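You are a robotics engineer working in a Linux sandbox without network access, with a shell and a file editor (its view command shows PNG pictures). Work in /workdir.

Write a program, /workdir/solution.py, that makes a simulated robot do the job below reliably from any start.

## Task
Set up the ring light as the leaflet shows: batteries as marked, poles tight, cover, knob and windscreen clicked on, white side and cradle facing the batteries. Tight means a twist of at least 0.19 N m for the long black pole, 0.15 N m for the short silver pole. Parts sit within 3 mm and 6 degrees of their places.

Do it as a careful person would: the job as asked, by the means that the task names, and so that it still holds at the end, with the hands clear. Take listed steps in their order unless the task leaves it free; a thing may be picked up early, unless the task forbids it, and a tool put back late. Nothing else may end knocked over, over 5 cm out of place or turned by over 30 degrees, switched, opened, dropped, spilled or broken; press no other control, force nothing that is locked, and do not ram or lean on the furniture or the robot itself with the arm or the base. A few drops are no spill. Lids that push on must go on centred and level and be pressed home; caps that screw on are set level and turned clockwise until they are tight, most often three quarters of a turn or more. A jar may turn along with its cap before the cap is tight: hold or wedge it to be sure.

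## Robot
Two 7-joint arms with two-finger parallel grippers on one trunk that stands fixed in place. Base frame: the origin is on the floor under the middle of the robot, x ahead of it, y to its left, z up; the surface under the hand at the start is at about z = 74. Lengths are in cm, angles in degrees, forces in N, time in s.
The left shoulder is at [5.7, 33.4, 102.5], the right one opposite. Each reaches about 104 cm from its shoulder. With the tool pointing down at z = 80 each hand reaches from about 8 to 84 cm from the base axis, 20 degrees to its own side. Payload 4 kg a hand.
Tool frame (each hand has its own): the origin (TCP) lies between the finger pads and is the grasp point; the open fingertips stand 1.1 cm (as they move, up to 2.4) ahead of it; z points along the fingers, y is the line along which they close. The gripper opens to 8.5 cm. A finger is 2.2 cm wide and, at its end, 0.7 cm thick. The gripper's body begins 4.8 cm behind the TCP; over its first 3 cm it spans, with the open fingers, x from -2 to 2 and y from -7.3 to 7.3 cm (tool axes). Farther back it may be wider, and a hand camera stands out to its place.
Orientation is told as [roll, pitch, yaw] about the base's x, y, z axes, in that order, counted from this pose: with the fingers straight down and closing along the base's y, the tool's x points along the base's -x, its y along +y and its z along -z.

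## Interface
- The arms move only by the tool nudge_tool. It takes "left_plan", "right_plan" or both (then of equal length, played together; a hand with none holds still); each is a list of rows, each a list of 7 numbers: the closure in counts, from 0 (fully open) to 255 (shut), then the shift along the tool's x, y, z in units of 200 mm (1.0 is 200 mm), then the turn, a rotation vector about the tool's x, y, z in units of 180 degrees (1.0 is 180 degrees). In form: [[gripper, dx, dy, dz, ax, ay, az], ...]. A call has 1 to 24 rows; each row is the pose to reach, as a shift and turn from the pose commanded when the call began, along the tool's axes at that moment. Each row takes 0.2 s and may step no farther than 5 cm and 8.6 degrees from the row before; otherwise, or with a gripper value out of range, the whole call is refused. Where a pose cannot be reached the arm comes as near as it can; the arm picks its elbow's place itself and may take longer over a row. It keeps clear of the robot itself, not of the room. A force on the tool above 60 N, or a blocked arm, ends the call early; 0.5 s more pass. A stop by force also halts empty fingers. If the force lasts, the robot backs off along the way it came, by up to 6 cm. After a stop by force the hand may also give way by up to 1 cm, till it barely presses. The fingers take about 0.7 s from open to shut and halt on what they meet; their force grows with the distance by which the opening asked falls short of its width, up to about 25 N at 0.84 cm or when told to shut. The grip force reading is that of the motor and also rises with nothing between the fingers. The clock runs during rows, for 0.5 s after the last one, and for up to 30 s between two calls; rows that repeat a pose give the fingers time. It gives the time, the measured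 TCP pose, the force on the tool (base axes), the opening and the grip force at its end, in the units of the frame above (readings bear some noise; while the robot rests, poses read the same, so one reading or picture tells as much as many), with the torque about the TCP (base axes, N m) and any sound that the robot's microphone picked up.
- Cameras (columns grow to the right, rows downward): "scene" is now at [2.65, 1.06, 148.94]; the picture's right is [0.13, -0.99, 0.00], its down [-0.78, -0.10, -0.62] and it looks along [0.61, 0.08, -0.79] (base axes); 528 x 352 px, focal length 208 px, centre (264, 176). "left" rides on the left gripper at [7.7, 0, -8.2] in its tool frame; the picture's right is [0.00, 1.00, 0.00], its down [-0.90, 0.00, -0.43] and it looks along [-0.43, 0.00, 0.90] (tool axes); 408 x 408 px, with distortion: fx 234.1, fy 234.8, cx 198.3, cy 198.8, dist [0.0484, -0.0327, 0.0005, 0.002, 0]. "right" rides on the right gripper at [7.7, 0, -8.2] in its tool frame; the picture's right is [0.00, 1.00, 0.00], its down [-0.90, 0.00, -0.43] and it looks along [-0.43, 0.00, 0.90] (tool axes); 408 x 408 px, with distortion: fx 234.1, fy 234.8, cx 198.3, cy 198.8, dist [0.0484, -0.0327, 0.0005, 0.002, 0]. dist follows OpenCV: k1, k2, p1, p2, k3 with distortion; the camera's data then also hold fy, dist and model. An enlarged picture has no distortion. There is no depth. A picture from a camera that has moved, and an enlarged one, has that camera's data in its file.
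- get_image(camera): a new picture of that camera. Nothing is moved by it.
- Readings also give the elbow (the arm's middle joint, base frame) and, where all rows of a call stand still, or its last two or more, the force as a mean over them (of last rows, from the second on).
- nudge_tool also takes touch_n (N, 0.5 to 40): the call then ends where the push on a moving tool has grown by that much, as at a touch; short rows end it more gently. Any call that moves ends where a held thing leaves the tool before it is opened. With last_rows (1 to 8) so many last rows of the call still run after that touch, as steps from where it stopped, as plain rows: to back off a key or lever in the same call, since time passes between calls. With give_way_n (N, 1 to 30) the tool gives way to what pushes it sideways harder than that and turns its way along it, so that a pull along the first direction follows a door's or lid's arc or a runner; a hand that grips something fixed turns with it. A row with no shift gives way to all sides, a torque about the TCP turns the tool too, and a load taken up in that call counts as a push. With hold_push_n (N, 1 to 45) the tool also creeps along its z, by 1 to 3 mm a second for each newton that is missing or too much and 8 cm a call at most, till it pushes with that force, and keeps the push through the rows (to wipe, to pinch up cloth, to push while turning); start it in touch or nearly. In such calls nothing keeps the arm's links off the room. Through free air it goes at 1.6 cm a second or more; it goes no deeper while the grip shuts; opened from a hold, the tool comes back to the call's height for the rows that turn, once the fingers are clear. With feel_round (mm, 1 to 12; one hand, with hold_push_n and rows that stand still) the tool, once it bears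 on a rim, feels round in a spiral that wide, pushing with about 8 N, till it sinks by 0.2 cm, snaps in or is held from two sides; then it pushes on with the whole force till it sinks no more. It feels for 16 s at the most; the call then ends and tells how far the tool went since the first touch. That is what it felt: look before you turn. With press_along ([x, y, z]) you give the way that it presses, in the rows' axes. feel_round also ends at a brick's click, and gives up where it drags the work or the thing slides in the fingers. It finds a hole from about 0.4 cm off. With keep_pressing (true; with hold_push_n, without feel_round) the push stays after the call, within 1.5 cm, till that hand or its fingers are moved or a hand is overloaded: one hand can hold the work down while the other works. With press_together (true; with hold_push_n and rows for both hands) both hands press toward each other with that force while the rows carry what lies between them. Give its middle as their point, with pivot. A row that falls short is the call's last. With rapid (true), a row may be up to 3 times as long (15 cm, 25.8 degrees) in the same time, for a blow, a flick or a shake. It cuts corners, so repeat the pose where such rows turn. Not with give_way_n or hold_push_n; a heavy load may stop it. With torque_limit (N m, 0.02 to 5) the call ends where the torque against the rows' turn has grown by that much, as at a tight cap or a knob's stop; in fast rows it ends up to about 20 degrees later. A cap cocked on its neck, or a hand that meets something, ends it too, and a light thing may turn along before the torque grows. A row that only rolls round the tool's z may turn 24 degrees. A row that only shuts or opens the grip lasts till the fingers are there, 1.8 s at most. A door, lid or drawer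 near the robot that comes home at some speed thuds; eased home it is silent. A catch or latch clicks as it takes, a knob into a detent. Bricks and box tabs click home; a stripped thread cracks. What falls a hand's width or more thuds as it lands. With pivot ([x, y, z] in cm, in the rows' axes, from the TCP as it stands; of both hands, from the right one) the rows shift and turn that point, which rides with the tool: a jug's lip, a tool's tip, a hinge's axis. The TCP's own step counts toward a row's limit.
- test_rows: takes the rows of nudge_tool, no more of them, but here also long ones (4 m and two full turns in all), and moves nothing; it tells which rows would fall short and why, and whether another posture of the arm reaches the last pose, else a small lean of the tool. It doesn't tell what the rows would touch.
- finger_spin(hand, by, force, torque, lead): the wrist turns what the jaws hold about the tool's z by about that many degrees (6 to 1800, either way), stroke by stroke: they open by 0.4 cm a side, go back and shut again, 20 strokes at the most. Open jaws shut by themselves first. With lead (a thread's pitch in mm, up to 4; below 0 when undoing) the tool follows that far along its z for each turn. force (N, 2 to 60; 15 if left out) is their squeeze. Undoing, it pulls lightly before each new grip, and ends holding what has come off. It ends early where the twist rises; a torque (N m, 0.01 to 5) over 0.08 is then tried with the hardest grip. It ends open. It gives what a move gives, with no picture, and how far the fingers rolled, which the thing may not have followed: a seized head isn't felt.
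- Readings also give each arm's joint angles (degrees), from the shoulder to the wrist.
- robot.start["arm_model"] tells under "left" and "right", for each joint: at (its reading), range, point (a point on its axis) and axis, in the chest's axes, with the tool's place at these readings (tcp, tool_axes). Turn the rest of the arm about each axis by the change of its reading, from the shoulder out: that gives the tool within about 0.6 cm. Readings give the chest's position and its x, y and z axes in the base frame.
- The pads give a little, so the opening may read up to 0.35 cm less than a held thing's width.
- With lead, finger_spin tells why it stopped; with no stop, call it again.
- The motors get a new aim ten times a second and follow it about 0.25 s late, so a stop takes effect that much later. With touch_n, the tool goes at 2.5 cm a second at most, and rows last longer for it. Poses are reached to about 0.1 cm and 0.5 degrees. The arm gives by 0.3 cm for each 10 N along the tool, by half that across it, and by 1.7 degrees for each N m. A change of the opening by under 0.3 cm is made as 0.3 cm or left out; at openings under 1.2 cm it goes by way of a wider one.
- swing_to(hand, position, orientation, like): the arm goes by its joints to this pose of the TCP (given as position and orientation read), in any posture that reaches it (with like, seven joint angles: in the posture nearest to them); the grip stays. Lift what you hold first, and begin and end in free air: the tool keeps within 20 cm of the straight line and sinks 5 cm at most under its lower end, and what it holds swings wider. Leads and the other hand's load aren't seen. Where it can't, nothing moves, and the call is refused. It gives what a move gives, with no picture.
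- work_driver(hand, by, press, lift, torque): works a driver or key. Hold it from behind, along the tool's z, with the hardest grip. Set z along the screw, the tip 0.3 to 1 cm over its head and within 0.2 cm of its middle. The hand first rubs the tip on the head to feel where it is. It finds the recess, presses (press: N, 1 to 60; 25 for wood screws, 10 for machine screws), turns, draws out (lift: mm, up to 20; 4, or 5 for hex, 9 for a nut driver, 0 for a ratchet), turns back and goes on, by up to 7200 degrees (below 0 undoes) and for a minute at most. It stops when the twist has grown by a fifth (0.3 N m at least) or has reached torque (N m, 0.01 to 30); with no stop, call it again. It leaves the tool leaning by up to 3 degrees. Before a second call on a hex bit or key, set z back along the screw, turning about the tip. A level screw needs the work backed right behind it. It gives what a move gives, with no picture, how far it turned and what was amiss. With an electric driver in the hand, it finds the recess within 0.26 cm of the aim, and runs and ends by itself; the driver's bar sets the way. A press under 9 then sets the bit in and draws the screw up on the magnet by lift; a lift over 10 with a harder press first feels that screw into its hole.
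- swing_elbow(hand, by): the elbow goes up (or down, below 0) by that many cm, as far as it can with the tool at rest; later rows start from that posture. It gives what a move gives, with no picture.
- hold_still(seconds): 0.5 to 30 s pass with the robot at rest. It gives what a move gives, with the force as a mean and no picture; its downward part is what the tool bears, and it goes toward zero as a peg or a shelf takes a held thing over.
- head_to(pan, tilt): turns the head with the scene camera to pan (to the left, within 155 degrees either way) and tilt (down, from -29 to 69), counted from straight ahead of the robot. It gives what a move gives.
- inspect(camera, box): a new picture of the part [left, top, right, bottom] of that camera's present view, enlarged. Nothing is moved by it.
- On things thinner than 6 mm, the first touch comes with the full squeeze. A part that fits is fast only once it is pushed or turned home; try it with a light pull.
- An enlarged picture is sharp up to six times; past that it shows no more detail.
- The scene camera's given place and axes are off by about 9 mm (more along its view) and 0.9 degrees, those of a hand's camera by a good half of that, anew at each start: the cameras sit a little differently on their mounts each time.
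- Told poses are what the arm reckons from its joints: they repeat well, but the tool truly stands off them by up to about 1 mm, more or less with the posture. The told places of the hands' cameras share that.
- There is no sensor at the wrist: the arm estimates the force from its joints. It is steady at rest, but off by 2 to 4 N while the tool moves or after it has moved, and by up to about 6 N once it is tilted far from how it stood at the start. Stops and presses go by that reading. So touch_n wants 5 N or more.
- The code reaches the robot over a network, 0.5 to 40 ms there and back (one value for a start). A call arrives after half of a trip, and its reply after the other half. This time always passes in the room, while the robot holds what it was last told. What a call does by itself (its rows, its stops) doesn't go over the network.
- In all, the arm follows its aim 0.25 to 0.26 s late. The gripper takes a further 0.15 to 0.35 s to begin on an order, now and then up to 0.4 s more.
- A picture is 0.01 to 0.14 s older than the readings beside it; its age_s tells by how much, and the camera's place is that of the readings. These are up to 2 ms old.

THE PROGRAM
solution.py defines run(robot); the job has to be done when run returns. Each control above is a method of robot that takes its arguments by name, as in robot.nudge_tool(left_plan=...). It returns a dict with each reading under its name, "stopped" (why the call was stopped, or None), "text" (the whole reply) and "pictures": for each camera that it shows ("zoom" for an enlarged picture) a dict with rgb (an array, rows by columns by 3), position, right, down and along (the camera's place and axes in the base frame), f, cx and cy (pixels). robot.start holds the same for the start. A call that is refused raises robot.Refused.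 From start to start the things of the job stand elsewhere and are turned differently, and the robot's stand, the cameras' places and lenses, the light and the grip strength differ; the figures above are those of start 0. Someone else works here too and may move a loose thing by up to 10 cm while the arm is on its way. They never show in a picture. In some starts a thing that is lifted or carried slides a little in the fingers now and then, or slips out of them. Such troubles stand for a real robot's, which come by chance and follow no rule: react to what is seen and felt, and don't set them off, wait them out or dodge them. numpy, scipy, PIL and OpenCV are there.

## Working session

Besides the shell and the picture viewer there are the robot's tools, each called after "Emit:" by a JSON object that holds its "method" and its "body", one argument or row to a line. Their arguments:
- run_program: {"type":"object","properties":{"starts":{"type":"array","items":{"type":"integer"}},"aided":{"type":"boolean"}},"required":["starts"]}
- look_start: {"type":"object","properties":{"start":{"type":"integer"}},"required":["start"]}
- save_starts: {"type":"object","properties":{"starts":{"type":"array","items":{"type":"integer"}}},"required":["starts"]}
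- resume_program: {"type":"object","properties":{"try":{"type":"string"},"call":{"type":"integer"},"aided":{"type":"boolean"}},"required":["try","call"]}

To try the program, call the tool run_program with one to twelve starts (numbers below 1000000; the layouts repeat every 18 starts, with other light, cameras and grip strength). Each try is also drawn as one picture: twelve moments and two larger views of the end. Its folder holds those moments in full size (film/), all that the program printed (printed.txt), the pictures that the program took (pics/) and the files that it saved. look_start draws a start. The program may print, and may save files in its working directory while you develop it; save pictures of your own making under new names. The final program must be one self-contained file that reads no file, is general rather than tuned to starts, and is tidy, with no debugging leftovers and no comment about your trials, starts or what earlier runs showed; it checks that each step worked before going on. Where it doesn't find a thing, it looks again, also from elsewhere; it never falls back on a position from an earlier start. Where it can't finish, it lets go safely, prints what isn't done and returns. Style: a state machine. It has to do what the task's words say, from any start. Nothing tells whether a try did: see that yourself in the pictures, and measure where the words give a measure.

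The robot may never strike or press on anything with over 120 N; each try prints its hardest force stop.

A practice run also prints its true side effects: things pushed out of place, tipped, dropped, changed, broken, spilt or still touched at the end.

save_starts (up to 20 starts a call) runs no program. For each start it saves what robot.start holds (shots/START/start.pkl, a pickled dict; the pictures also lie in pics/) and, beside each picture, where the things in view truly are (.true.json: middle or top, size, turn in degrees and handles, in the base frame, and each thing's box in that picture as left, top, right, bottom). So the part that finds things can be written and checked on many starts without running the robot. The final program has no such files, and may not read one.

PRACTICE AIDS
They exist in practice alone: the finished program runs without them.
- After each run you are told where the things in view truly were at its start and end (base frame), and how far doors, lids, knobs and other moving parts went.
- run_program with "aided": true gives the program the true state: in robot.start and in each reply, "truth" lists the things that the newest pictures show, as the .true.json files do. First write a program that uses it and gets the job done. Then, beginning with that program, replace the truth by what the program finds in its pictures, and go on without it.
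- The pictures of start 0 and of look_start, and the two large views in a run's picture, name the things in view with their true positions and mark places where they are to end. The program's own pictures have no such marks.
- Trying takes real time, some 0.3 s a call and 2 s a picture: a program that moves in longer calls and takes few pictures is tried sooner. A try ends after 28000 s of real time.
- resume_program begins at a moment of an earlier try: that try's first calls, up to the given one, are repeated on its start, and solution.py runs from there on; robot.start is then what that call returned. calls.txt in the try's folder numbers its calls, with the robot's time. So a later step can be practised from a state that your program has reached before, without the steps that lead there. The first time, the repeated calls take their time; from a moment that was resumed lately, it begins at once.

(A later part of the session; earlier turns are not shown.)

```bash
cd /workdir && ls . src dev runs | head -120 && wc -l src/*.py
```

```text
.:
dev
pics
runs
shots
solution.py
src
start0
v

dev:
col.py
d1.py
ds.py
e1.py
e2.py
e3.py
e4.py
e5.py
e6.py
e7.py
exp.sh
lib0.py
lib1.py
measure.py
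mont.py
shapes_p.py
t1.py
truth.py

runs:
002_start1
003_start0
004_start0
004_start1
004_start2
004_start3
004_start4
004_start5
004_start6
004_start7
004_start8
005_start10
005_start11
005_start12
005_start13
005_start14
005_start15
005_start16
005_start17
005_start9
006_start0
007_start0
008_start0
009_start3
010_start3
011_start3
012_start3
013_start3
014_start3
015_start3
016_start23
017_start18
017_start20
017_start22
017_start24
017_start26
017_start27
017_start29
017_start30
017_start35
018_start19
018_start21
018_start25
018_start28
018_start31
018_start32
018_start33
018_start34

src:
a_geometry.py
b_shapes.py
c_arm.py
d_view.py
e_search.py
  326 src/a_geometry.py
  120 src/b_shapes.py
  153 src/c_arm.py
  251 src/d_view.py
  194 src/e_search.py
 1044 total
```

```bash
cd /workdir && cat src/a_geometry.py src/b_shapes.py
```

```text
"""Assembles the desk ring light shown on the leaflet.

Lengths are in cm, angles in degrees, poses are 4 x 4 matrices in the base frame.
The parts are found by fitting their shapes to the edges in the hand cameras' pictures;
a state machine then takes the leaflet's steps in order and checks each of them.
"""
import functools
import itertools

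import cv2
import numpy as np
from scipy.spatial.transform import Rotation

# ----------------------------------------------------------------------------- geometry

EX, EY, EZ = np.eye(3)
CORNERS = np.array(list(itertools.product((-1, 1), repeat=3)))


def unit(v):
    v = np.asarray(v, float)
    return v / np.maximum(np.linalg.norm(v, axis=-1, keepdims=True), 1e-12)


def length(v):
    return np.linalg.norm(v, axis=-1)


def dot(a, b):
    return np.einsum('...i,...i->...', a, b)


def wrap(angle):
    return (angle + 180) % 360 - 180


def ramp(value, start, end):
    """Rises from 0 at start to 1 at end."""
    return np.clip((value - start) / (end - start), 0, 1)


def heading(v):
    return np.degrees(np.arctan2(v[1], v[0]))


def angle_between(a, b):
    return np.degrees(np.arccos(np.clip(dot(unit(a), unit(b)), -1, 1)))


def frame(axes=None, origin=(0, 0, 0)):
    pose = np.eye(4)
    if axes is not None:
        pose[:3, :3] = axes
    pose[:3, 3] = origin
    return pose


def shift(x=0.0, y=0.0, z=0.0):
    return frame(origin=(x, y, z))


def turn(vector):
    """The pose that turns by a rotation vector."""
    return frame(cv2.Rodrigues(np.radians(np.asarray(vector, float)))[0])


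def nudge(change):
    """The pose that shifts by the first three values and turns by the last three."""
    return shift(*change[:3]) @ turn(change[3:])


def turn_of(pose):
    return Rotation.from_matrix(pose[:3, :3]).as_rotvec(degrees=True)


def invert(pose):
    return frame(pose[:3, :3].T, -pose[:3, :3].T @ pose[:3, 3])


def apply(pose, points):
    return np.asarray(points, float) @ pose[:3, :3].T + pose[:3, 3]


def turned_about(pose, point, vector):
    return shift(*point) @ turn(vector) @ shift(*-np.asarray(point)) @ pose


def frame_along(z, x_hint, origin=(0, 0, 0)):
    """The pose with the given z axis whose x axis is nearest to x_hint."""
    z = unit(z)
    y = unit(np.cross(z, np.asarray(x_hint) + (1e-7, 2e-7, 3e-7)))
    return frame(np.column_stack([np.cross(y, z), y, z]), origin)


def line(start, goal, most_shift, most_turn):
    """Evenly spaced poses on the straight way to goal, without the start."""
    way, rotation = goal[:3, 3] - start[:3, 3], turn_of(invert(start) @ goal)
    count = int(max(length(way) / most_shift, length(rotation) / most_turn)) + 1
    return np.array([shift(*share * way) @ start @ turn(share * rotation)
                     for share in np.arange(1, count + 1) / count])


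def spread(half, step, most=16):
    """Evenly spaced values within -half..half."""
    count = int(np.clip(round(2 * half / step + 0.013), 1, most))
    return half * ((np.arange(count) + 0.5) * 2 / count - 1)


def thinned(count, most):
    """At most so many evenly spaced indices."""
    return np.unique(np.linspace(0, count - 1, most).round().astype(int))


def edge_rows(points, tangent, face_a, face_b, radius):
    """Edge samples: point, tangent, the normals of the two faces and the edge's rounding."""
    points = np.atleast_2d(points)
    columns = [np.broadcast_to(v, points.shape) for v in (points, tangent, face_a, face_b)]
    return np.hstack(columns + [np.full((len(points), 1), radius)])


def slab_span(origins, rays, half):
    """The range of ray parameters within -half..half, for each coordinate."""
    rays = np.where(np.abs(rays) < 1e-9, 1e-9, rays)
    a, b = (-half - origins) / rays, (half - origins) / rays
    return np.minimum(a, b), np.maximum(a, b)


class Box:
    """A block that is part of a shape: `hollow` for a square hole's rim, `quiet` if its edges don't show."""

    def __init__(self, size, z, colour, at=(0, 0), fillet=0.0, pose=None, hollow=False, quiet=False):
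        self.half = np.array([size[0], size[1], z[1] - z[0]]) / 2
        self.pose = (frame() if pose is None else pose) @ shift(*at, (z[0] + z[1]) / 2)
        self.inverse = invert(self.pose)
        self.colour, self.fillet = colour, fillet
        self.flat, self.hollow, self.quiet = z[1] == z[0], hollow, quiet

    def edges(self):
        inner, rows = self.half - self.fillet, [np.zeros((0, 13))]
        for along in () if self.quiet else (0, 1) if self.flat else (0, 1, 2):
            i, j = sorted({0, 1, 2} - {along})
            for a, b in itertools.product((-1, 1), (1,) if self.flat else (-1, 1)):
                tangent, face_a, face_b = np.eye(3)[along], a * np.eye(3)[i], b * np.eye(3)[j]
                points = np.outer(spread(inner[along], 0.4), tangent) + inner * (face_a + face_b)
                rows.append(edge_rows(points, tangent, face_a, face_b, self.fillet))
        return np.vstack(rows)

    def flanks(self):
        return np.zeros((0, 13))

    def pieces(self):
        """Sets of points whose convex hulls make up the solid."""
        return [CORNERS * self.half]

    def core(self):
        return np.array(list(itertools.product(*[spread(half, 3.0, 4) for half in self.half])))

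    def distance(self, points):
        beyond = np.abs(apply(self.inverse, points)) - self.half
        return length(np.maximum(beyond, 0)) + np.minimum(beyond.max(axis=-1), 0)

    def hides(self, points, eye, margin):
        origins = apply(self.inverse, points)
        half = np.maximum(self.half + margin - 0.35 * self.fillet, 1e-3)
        near, far = slab_span(origins, apply(self.inverse, eye) - origins, half)
        return np.maximum(near.max(axis=-1), 0) < np.minimum(far.min(axis=-1), 1)


class Round:
    """A cylinder, cone or tube that is part of a shape."""
    flat = hollow = False

    def __init__(self, radius, z, colour, at=(0, 0), fillet=(0.0, 0.0), pose=None, bore=0.0,
                 rims=(True, True)):
        self.radii = np.broadcast_to(radius, 2).astype(float)
        self.half = np.array([self.radii.max(), self.radii.max(), (z[1] - z[0]) / 2])
        self.pose = (frame() if pose is None else pose) @ shift(*at, (z[0] + z[1]) / 2)
        self.inverse = invert(self.pose)
        self.colour, self.fillet, self.bore, self.rims = colour, fillet, bore, rims

    def edges(self):
        angles = np.pi * spread(1.0, 0.35 / (np.pi * self.radii.max()), 40)
        outward = np.column_stack([np.cos(angles), np.sin(angles), 0 * angles])
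        tangent, rows = np.cross(EZ, outward), [np.zeros((0, 13))]
        for side, radius, fillet, shown in zip((-1, 1), self.radii, self.fillet, self.rims):
            if shown:
                points = outward * (radius - fillet) + side * (self.half[2] - fillet) * EZ
                rows.append(edge_rows(points, tangent, outward, side * EZ, fillet))
            if shown and self.bore:
                points = outward * (self.bore + fillet) + side * (self.half[2] - fillet) * EZ
                rows.append(edge_rows(points, tangent, -outward, side * EZ, fillet))
        return np.vstack(rows)

    def flanks(self):
        """Samples on the axis; the outline lies one radius to either side of them."""
        half = self.half[2] - sum(self.fillet) / 2
        if self.bore or half < 0.15 or abs(self.radii[0] - self.radii[1]) > 0.3 * half:
            return np.zeros((0, 13))
        z = spread(half, 0.35) + (self.fillet[0] - self.fillet[1]) / 2
        rows = np.vstack([edge_rows(np.outer(z, EZ), side * EZ, 0 * EZ, 0 * EZ, 0.0) for side in (-1, 1)])
        rows[:, 12] = np.tile(np.interp(z, [-self.half[2], self.half[2]], self.radii), 2)
        return rows

    def pieces(self):
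        angles = np.linspace(0, 2 * np.pi, 17)
        circle = np.column_stack([np.cos(angles), np.sin(angles), 0 * angles])
        if not self.bore:
            return [np.vstack([radius * circle + z * EZ for radius, z
                               in np.linspace((self.radii[0], -self.half[2]), (self.radii[1], self.half[2]), 5)])]
        rims = np.array([radius * circle + side * self.half[2] * EZ
                         for radius in (self.bore, self.half[0]) for side in (-1, 1)])
        return [rims[:, index:index + 2].reshape(-1, 3) for index in range(16)]

    def core(self):
        if not self.bore:
            return np.outer(spread(self.half[2], 1.5), EZ)
        angles = np.pi * spread(1.0, 0.25)
        return (self.bore + self.half[0]) / 2 * np.column_stack([np.cos(angles), np.sin(angles), 0 * angles])

    def distance(self, points):
        local = apply(self.inverse, points)
        radial = length(local[..., :2])
        out = radial - self.half[0]
        if self.bore:
            out = np.maximum(out, self.bore - radial)
        up = np.abs(local[..., 2]) - self.half[2]
        return np.hypot(np.maximum(out, 0), np.maximum(up, 0)) + np.minimum(np.maximum(out, up), 0)

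    def hides(self, points, eye, margin):
        origins = apply(self.inverse, points)
        rays = apply(self.inverse, eye) - origins
        margin -= 0.35 * max(self.fillet)
        near, far = slab_span(origins[..., 2], rays[..., 2], max(self.half[2] + margin, 1e-3))
        near, far = np.maximum(near, 0), np.minimum(far, 1)
        speed = dot(rays[..., :2], rays[..., :2]) + 1e-12
        middle = -dot(origins[..., :2], rays[..., :2]) / speed
        nearest = dot(origins[..., :2], origins[..., :2]) - middle ** 2 * speed

        def reach(radius):
            return np.sqrt(np.maximum(radius ** 2 - nearest, 0) / speed)

        outer = reach(self.radii.min() + margin)
        near, far = np.maximum(near, middle - outer), np.minimum(far, middle + outer)
        if not self.bore:
            return near < far
        inner = reach(self.bore - margin)
        return (near < far) & ((near < middle - inner) | (far > middle + inner))


class Shape:
    """A rigid thing made of solids, with samples of the edges that a camera may see."""

    def __init__(self, *solids):
        self.all_solids = solids
        self.solids = [s for s in solids if not s.flat]
        rows, colours, kinds = [], [], []
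        for solid in solids:
            rim = 'hole' if solid.hollow else 'print' if solid.flat else 'edge'
            for part, kind in ((solid.edges(), rim), (solid.flanks(), 'flank')):
                vectors = part[:, :12].reshape(-1, 4, 3) @ solid.pose[:3, :3].T
                vectors[:, 0] += solid.pose[:3, 3]
                rows.append(np.hstack([vectors.reshape(-1, 12), part[:, 12:]]))
                colours += [solid.colour] * len(part)
                kinds += [kind] * len(part)
        rows = np.vstack(rows)
        bare = self.distance(rows[:, :3]) > -rows[:, 12] - 0.03
        self.rows, self.colours, self.kinds = rows[bare], np.array(colours)[bare], np.array(kinds)[bare]
        corners = np.vstack([apply(s.pose, CORNERS * s.half) for s in solids])
        self.low, self.high = corners.min(axis=0), corners.max(axis=0)
        self.centre, self.radius = (self.low + self.high) / 2, length(self.high - self.low) / 2

    def distance(self, points):
        return np.min([solid.distance(points) for solid in self.solids], axis=0)

    def hides(self, points, eye, margin):
        return np.any([solid.hides(points, eye, margin) for solid in self.solids], axis=0)

    def edge_points(self, eye):
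        """For all samples: the point seen from eye, its outward normal, and how it shows."""
        point, tangent, face_a, face_b = (self.rows[:, i:i + 3] for i in (0, 3, 6, 9))
        sight = unit(eye - point)
        a, b = dot(face_a, sight), dot(face_b, sight)
        flank, edge = self.kinds == 'flank', self.kinds == 'edge'
        normal = unit(np.cross(tangent, sight))
        outward = np.where(edge[:, None], face_a + face_b, face_a)
        normal[dot(normal, outward) < 0] *= -1
        crease = edge & (a > 0) & (b > 0)
        offset = np.where(crease[:, None], unit(outward), normal)
        crease &= (self.rows[:, 12] < 0.09) & (np.minimum(a, b) > 0.15)
        outline = edge & (a * b < 0) | flank | (self.kinds == 'print') & (b > 0.2)
        crease |= (self.kinds == 'hole') & (b > 0.2)
        side_on = np.abs(dot(tangent, sight)) < 0.95
        return point + self.rows[:, 12:] * offset, normal, outline & side_on, crease & side_on

    def visible_edges(self, eye):
        """The samples seen from eye: index, point, normal, and whether on the outline."""
        point, normal, outline, crease = self.edge_points(eye)
        index = np.flatnonzero(outline | crease)
        index = index[~self.hides(point[index], eye, -0.02)]
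        return index, point[index], normal[index], outline[index]


class Body:
    """A shape at a pose."""

    def __init__(self, name, shape, pose=None):
        self.name, self.shape, self.pose = name, shape, pose

    @property
    def centre(self):
        return apply(self.pose, self.shape.centre)

    def at(self, pose):
        return Body(self.name, self.shape, pose)

    def distance(self, points):
        return self.shape.distance(apply(invert(self.pose), points))

    def hides(self, points, eye, margin=0.1):
        rays = points - eye
        share = np.clip(dot(self.centre - eye, rays) / dot(rays, rays), 0, 1)
        hidden = length(eye + share[:, None] * rays - self.centre) < self.shape.radius + margin
        if hidden.any():
            inverse = invert(self.pose)
            hidden[hidden] = self.shape.hides(apply(inverse, points[hidden]), apply(inverse, eye), margin)
        return hidden


# ----------------------------------------------------------------------------- the kit
# A part's origin is the middle of its underside, and its z axis points up, as assembled.
# On the foot, x runs from the batteries to the knob and y from the batteries to the post.

PLATE_TOP = 1.6
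POST = (0.0, 5.5)
KNOB_SHAFT = (4.5, -4.5)
BAYS = ((-2.5, 0.0), (-2.5, -3.0), (-2.5, -6.0))
SOCKET_OFFSET = 10.5
BOARD_SIZE, BOARD_TOP = (26.0, 21.0), 1.1
RING_FACE = shift(z=10.6) @ turn(90 * EX)


def bay_solids(x, y):
    solids = [Box((4.8, 1.12), (1.63, 1.63), 'mark', (x, y))]
    for end in (-1, 1):
        solids += [Box((0.26, 1.0), (PLATE_TOP, 2.75), 'metal', (x + 2.74 * end, y), 0.1),
                   Box((0.2, 1.77), (PLATE_TOP, 2.4), 'dark', (x + 3.0 * end, y), quiet=True)]
        solids += [Box((0.55, 0.3), (PLATE_TOP, 2.4), 'dark', (x + 2.0 * end, y + side), quiet=True)
                   for side in (-0.89, 0.89)]
    return solids


def crossbar_solids(end):
    socket = (end * SOCKET_OFFSET, 0)
    return [Box((8.4, 1.15), (0.25, 1.25), 'dark', (end * 5.4, 0), 0.15),
            Box((2.1, 2.1), (0, 2.4), 'dark', socket),
            Box((1.5, 1.5), (2.4, 2.4), 'dark', socket, hollow=True)]


SHAPES = {
    'foot': Shape(
        Box((15, 17), (0, PLATE_TOP), 'dark', fillet=0.3),
        Round((2.0, 1.4), (PLATE_TOP, 2.6), 'dark', POST, rims=(False, False)),
        Round(1.4, (2.6, 4.6), 'dark', POST, rims=(False, True)),
        Box((1.34, 1.34), (4.6, 6.2), 'metal', POST, 0.1),
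        Round(0.4, (6.2, 7.6), 'metal', POST, (0, 0.15), rims=(False, True)),
        Round(1.3, (PLATE_TOP, 1.9), 'dark', KNOB_SHAFT),
        Round(0.28, (1.9, 3.0), 'metal', KNOB_SHAFT, (0, 0.12), rims=(False, True)),
        *[solid for bay in BAYS for solid in bay_solids(*bay)]),
    'battery board': Shape(
        Box(BOARD_SIZE, (0, BOARD_TOP), 'wood'),
        *[Box((9.8, 0.6), (BOARD_TOP, 1.9), 'wood', (-6.3, y)) for y in (-8.35, -4.73)]),
    'ring board': Shape(
        Box(BOARD_SIZE, (0, BOARD_TOP), 'wood'),
        *[Box((2.1, 2.1), (BOARD_TOP, 3.1), 'wood', at) for at in ((-9.6, 6.2), (7.5, -5.0))],
        *[Round(0.3, (BOARD_TOP, 2.1), 'wood', (x, -5.5)) for x in (-10, -5)],
        Round(0.45, (BOARD_TOP, 3.1), 'wood', (3, 6.5))),
    'battery': Shape(
        Round(0.7, (0, 3.3), 'green', fillet=(0.05, 0), rims=(True, False)),
        Round(0.7, (3.3, 5.0), 'orange', fillet=(0, 0.05))),
    'cover': Shape(
        Box((6.8, 8.7), (0, 1.85), 'grey', fillet=0.05),
        Box((1.2, 4.3), (1.65, 3.2), 'grey', fillet=0.15)),
    'knob': Shape(Round(1.2, (0, 1.8), 'red', fillet=(0.03, 0.25))),
    'crossbar': Shape(
        Box((2.8, 2.8), (0, 1.6), 'dark'),
        Box((1.47, 1.47), (1.6, 1.6), 'dark', hollow=True),
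        *crossbar_solids(-1), *crossbar_solids(1)),
    'black pole': Shape(
        Round(1.25, (0, 7.0), 'dark', fillet=(0.05, 0.1)),
        Round(0.4, (7.0, 8.4), 'metal', fillet=(0, 0.15), rims=(False, True))),
    'silver pole': Shape(
        Round(1.25, (0, 5.0), 'metal', fillet=(0.05, 0.08)),
        Round(0.43, (5.0, 7.0), 'metal', fillet=(0, 0.15), rims=(False, True))),
    'cradle': Shape(
        Box((3.1, 0.6), (2.3, 9.0), 'teal', (0, 0.45), 0.12),
        Box((7.95, 2.19), (2.08, 2.57), 'teal', (0, -0.32), 0.1),
        *[Box((0.36, 2.19), (2.3, 5.14), 'teal', (x, -0.32), 0.1) for x in (-3.8, 3.8)],
        Box((1.17, 1.17), (0, 2.08), 'dark')),
    'microphone': Shape(
        Round(1.05, (2.3, 6.1), 'metal', fillet=(0.1, 0.1)),
        Round(0.94, (6.1, 8.4), 'dark', fillet=(0, 0.5)),
        Box((1.17, 1.17), (0, 2.3), 'dark')),
    'windscreen': Shape(Round(1.7, (0, 3.8), 'yellow', fillet=(0.05, 1.35))),
    'ring': Shape(
        Round(8.0, (-1.1, 0.2), 'dark', pose=RING_FACE, bore=5.35, fillet=(0.45, 0)),
        Round(7.85, (0.2, 1.1), 'white', pose=RING_FACE, bore=5.5, fillet=(0, 0.7), rims=(False, True)),
        Round(1.1, (0, 3.0), 'dark', rims=(True, False))),
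}


# ----------------------------------------------------------------------------- the gripper

WIDE_OPEN = 8.5
CAMERA_MOUNT = frame_along((-0.43, 0, 0.9028), EY, (7.67, 0, -8.1))


def fingertip(opening):
    """How far the fingertips stand ahead of the TCP."""
    return np.sqrt(5.715 ** 2 - (opening / 2 - 0.52) ** 2) - 3.26


@functools.lru_cache(maxsize=32)
def finger_pads(opening):
    tip = fingertip(opening)
    return Shape(*[Box((2.2, 0.65), (tip - 3.75, tip), 'any', (0, side * (opening + 0.65) / 2))
                   for side in (-1, 1)])


@functools.lru_cache(maxsize=256)
def hand_balls(opening):
    """Balls (x, y, z, radius in the tool frame) that fill the gripper, its camera and the wrist."""
    half, tip = opening / 2, fingertip(opening)
    knuckle = np.array([half + 2.5, tip - 5.3])
    hinge = np.array([5.8 + 0.07 * opening, -7.0 - 0.235 * opening])
    finger = [(x, half + 0.33, tip - z, 0.35) for x in (-0.75, -0.25, 0.25, 0.75)
              for z in (0.35, 0.9, 1.5, 2.1, 2.7, 3.4)]
    finger += [(0, half + 0.65, tip - z, 0.75) for z in (1.25, 1.9, 2.6, 3.3, 4.0)]
    links = ((np.array([half + 0.85, tip - 4.7]), np.array([1.3, -8.0])), (knuckle, hinge))
    finger += [(x, *(a + share * (b - a)), 0.95) for a, b in links
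               for share in (0, 0.33, 0.67, 1) for x in (-0.8, 0.8)]
    finger += [(0, 0.6, -6.6, 1.9), (0, 1.6, -6.6, 1.9), (0, 3.0, -8.8, 2.1),
               (-4.2, 0.6, -9.4, 1.8), (-4.2, 0.6, -11.3, 1.8),
               (6.0, 2.7, -14.3, 2.8), (6.0, 2.7, -16.5, 2.8)]
    middle = [(8.15, 0, -9.9, 2.2), (5.8, 0, -11.2, 1.8), (0, 0, -11.8, 4.0)]
    middle += [(0, 0, -z, 4.4) for z in (14.5, 18)] + [(0, 0, -z, 5.3) for z in (22, 26.5, 31)]
    return np.array(finger + [(x, -y, z, radius) for x, y, z, radius in finger] + middle)
```

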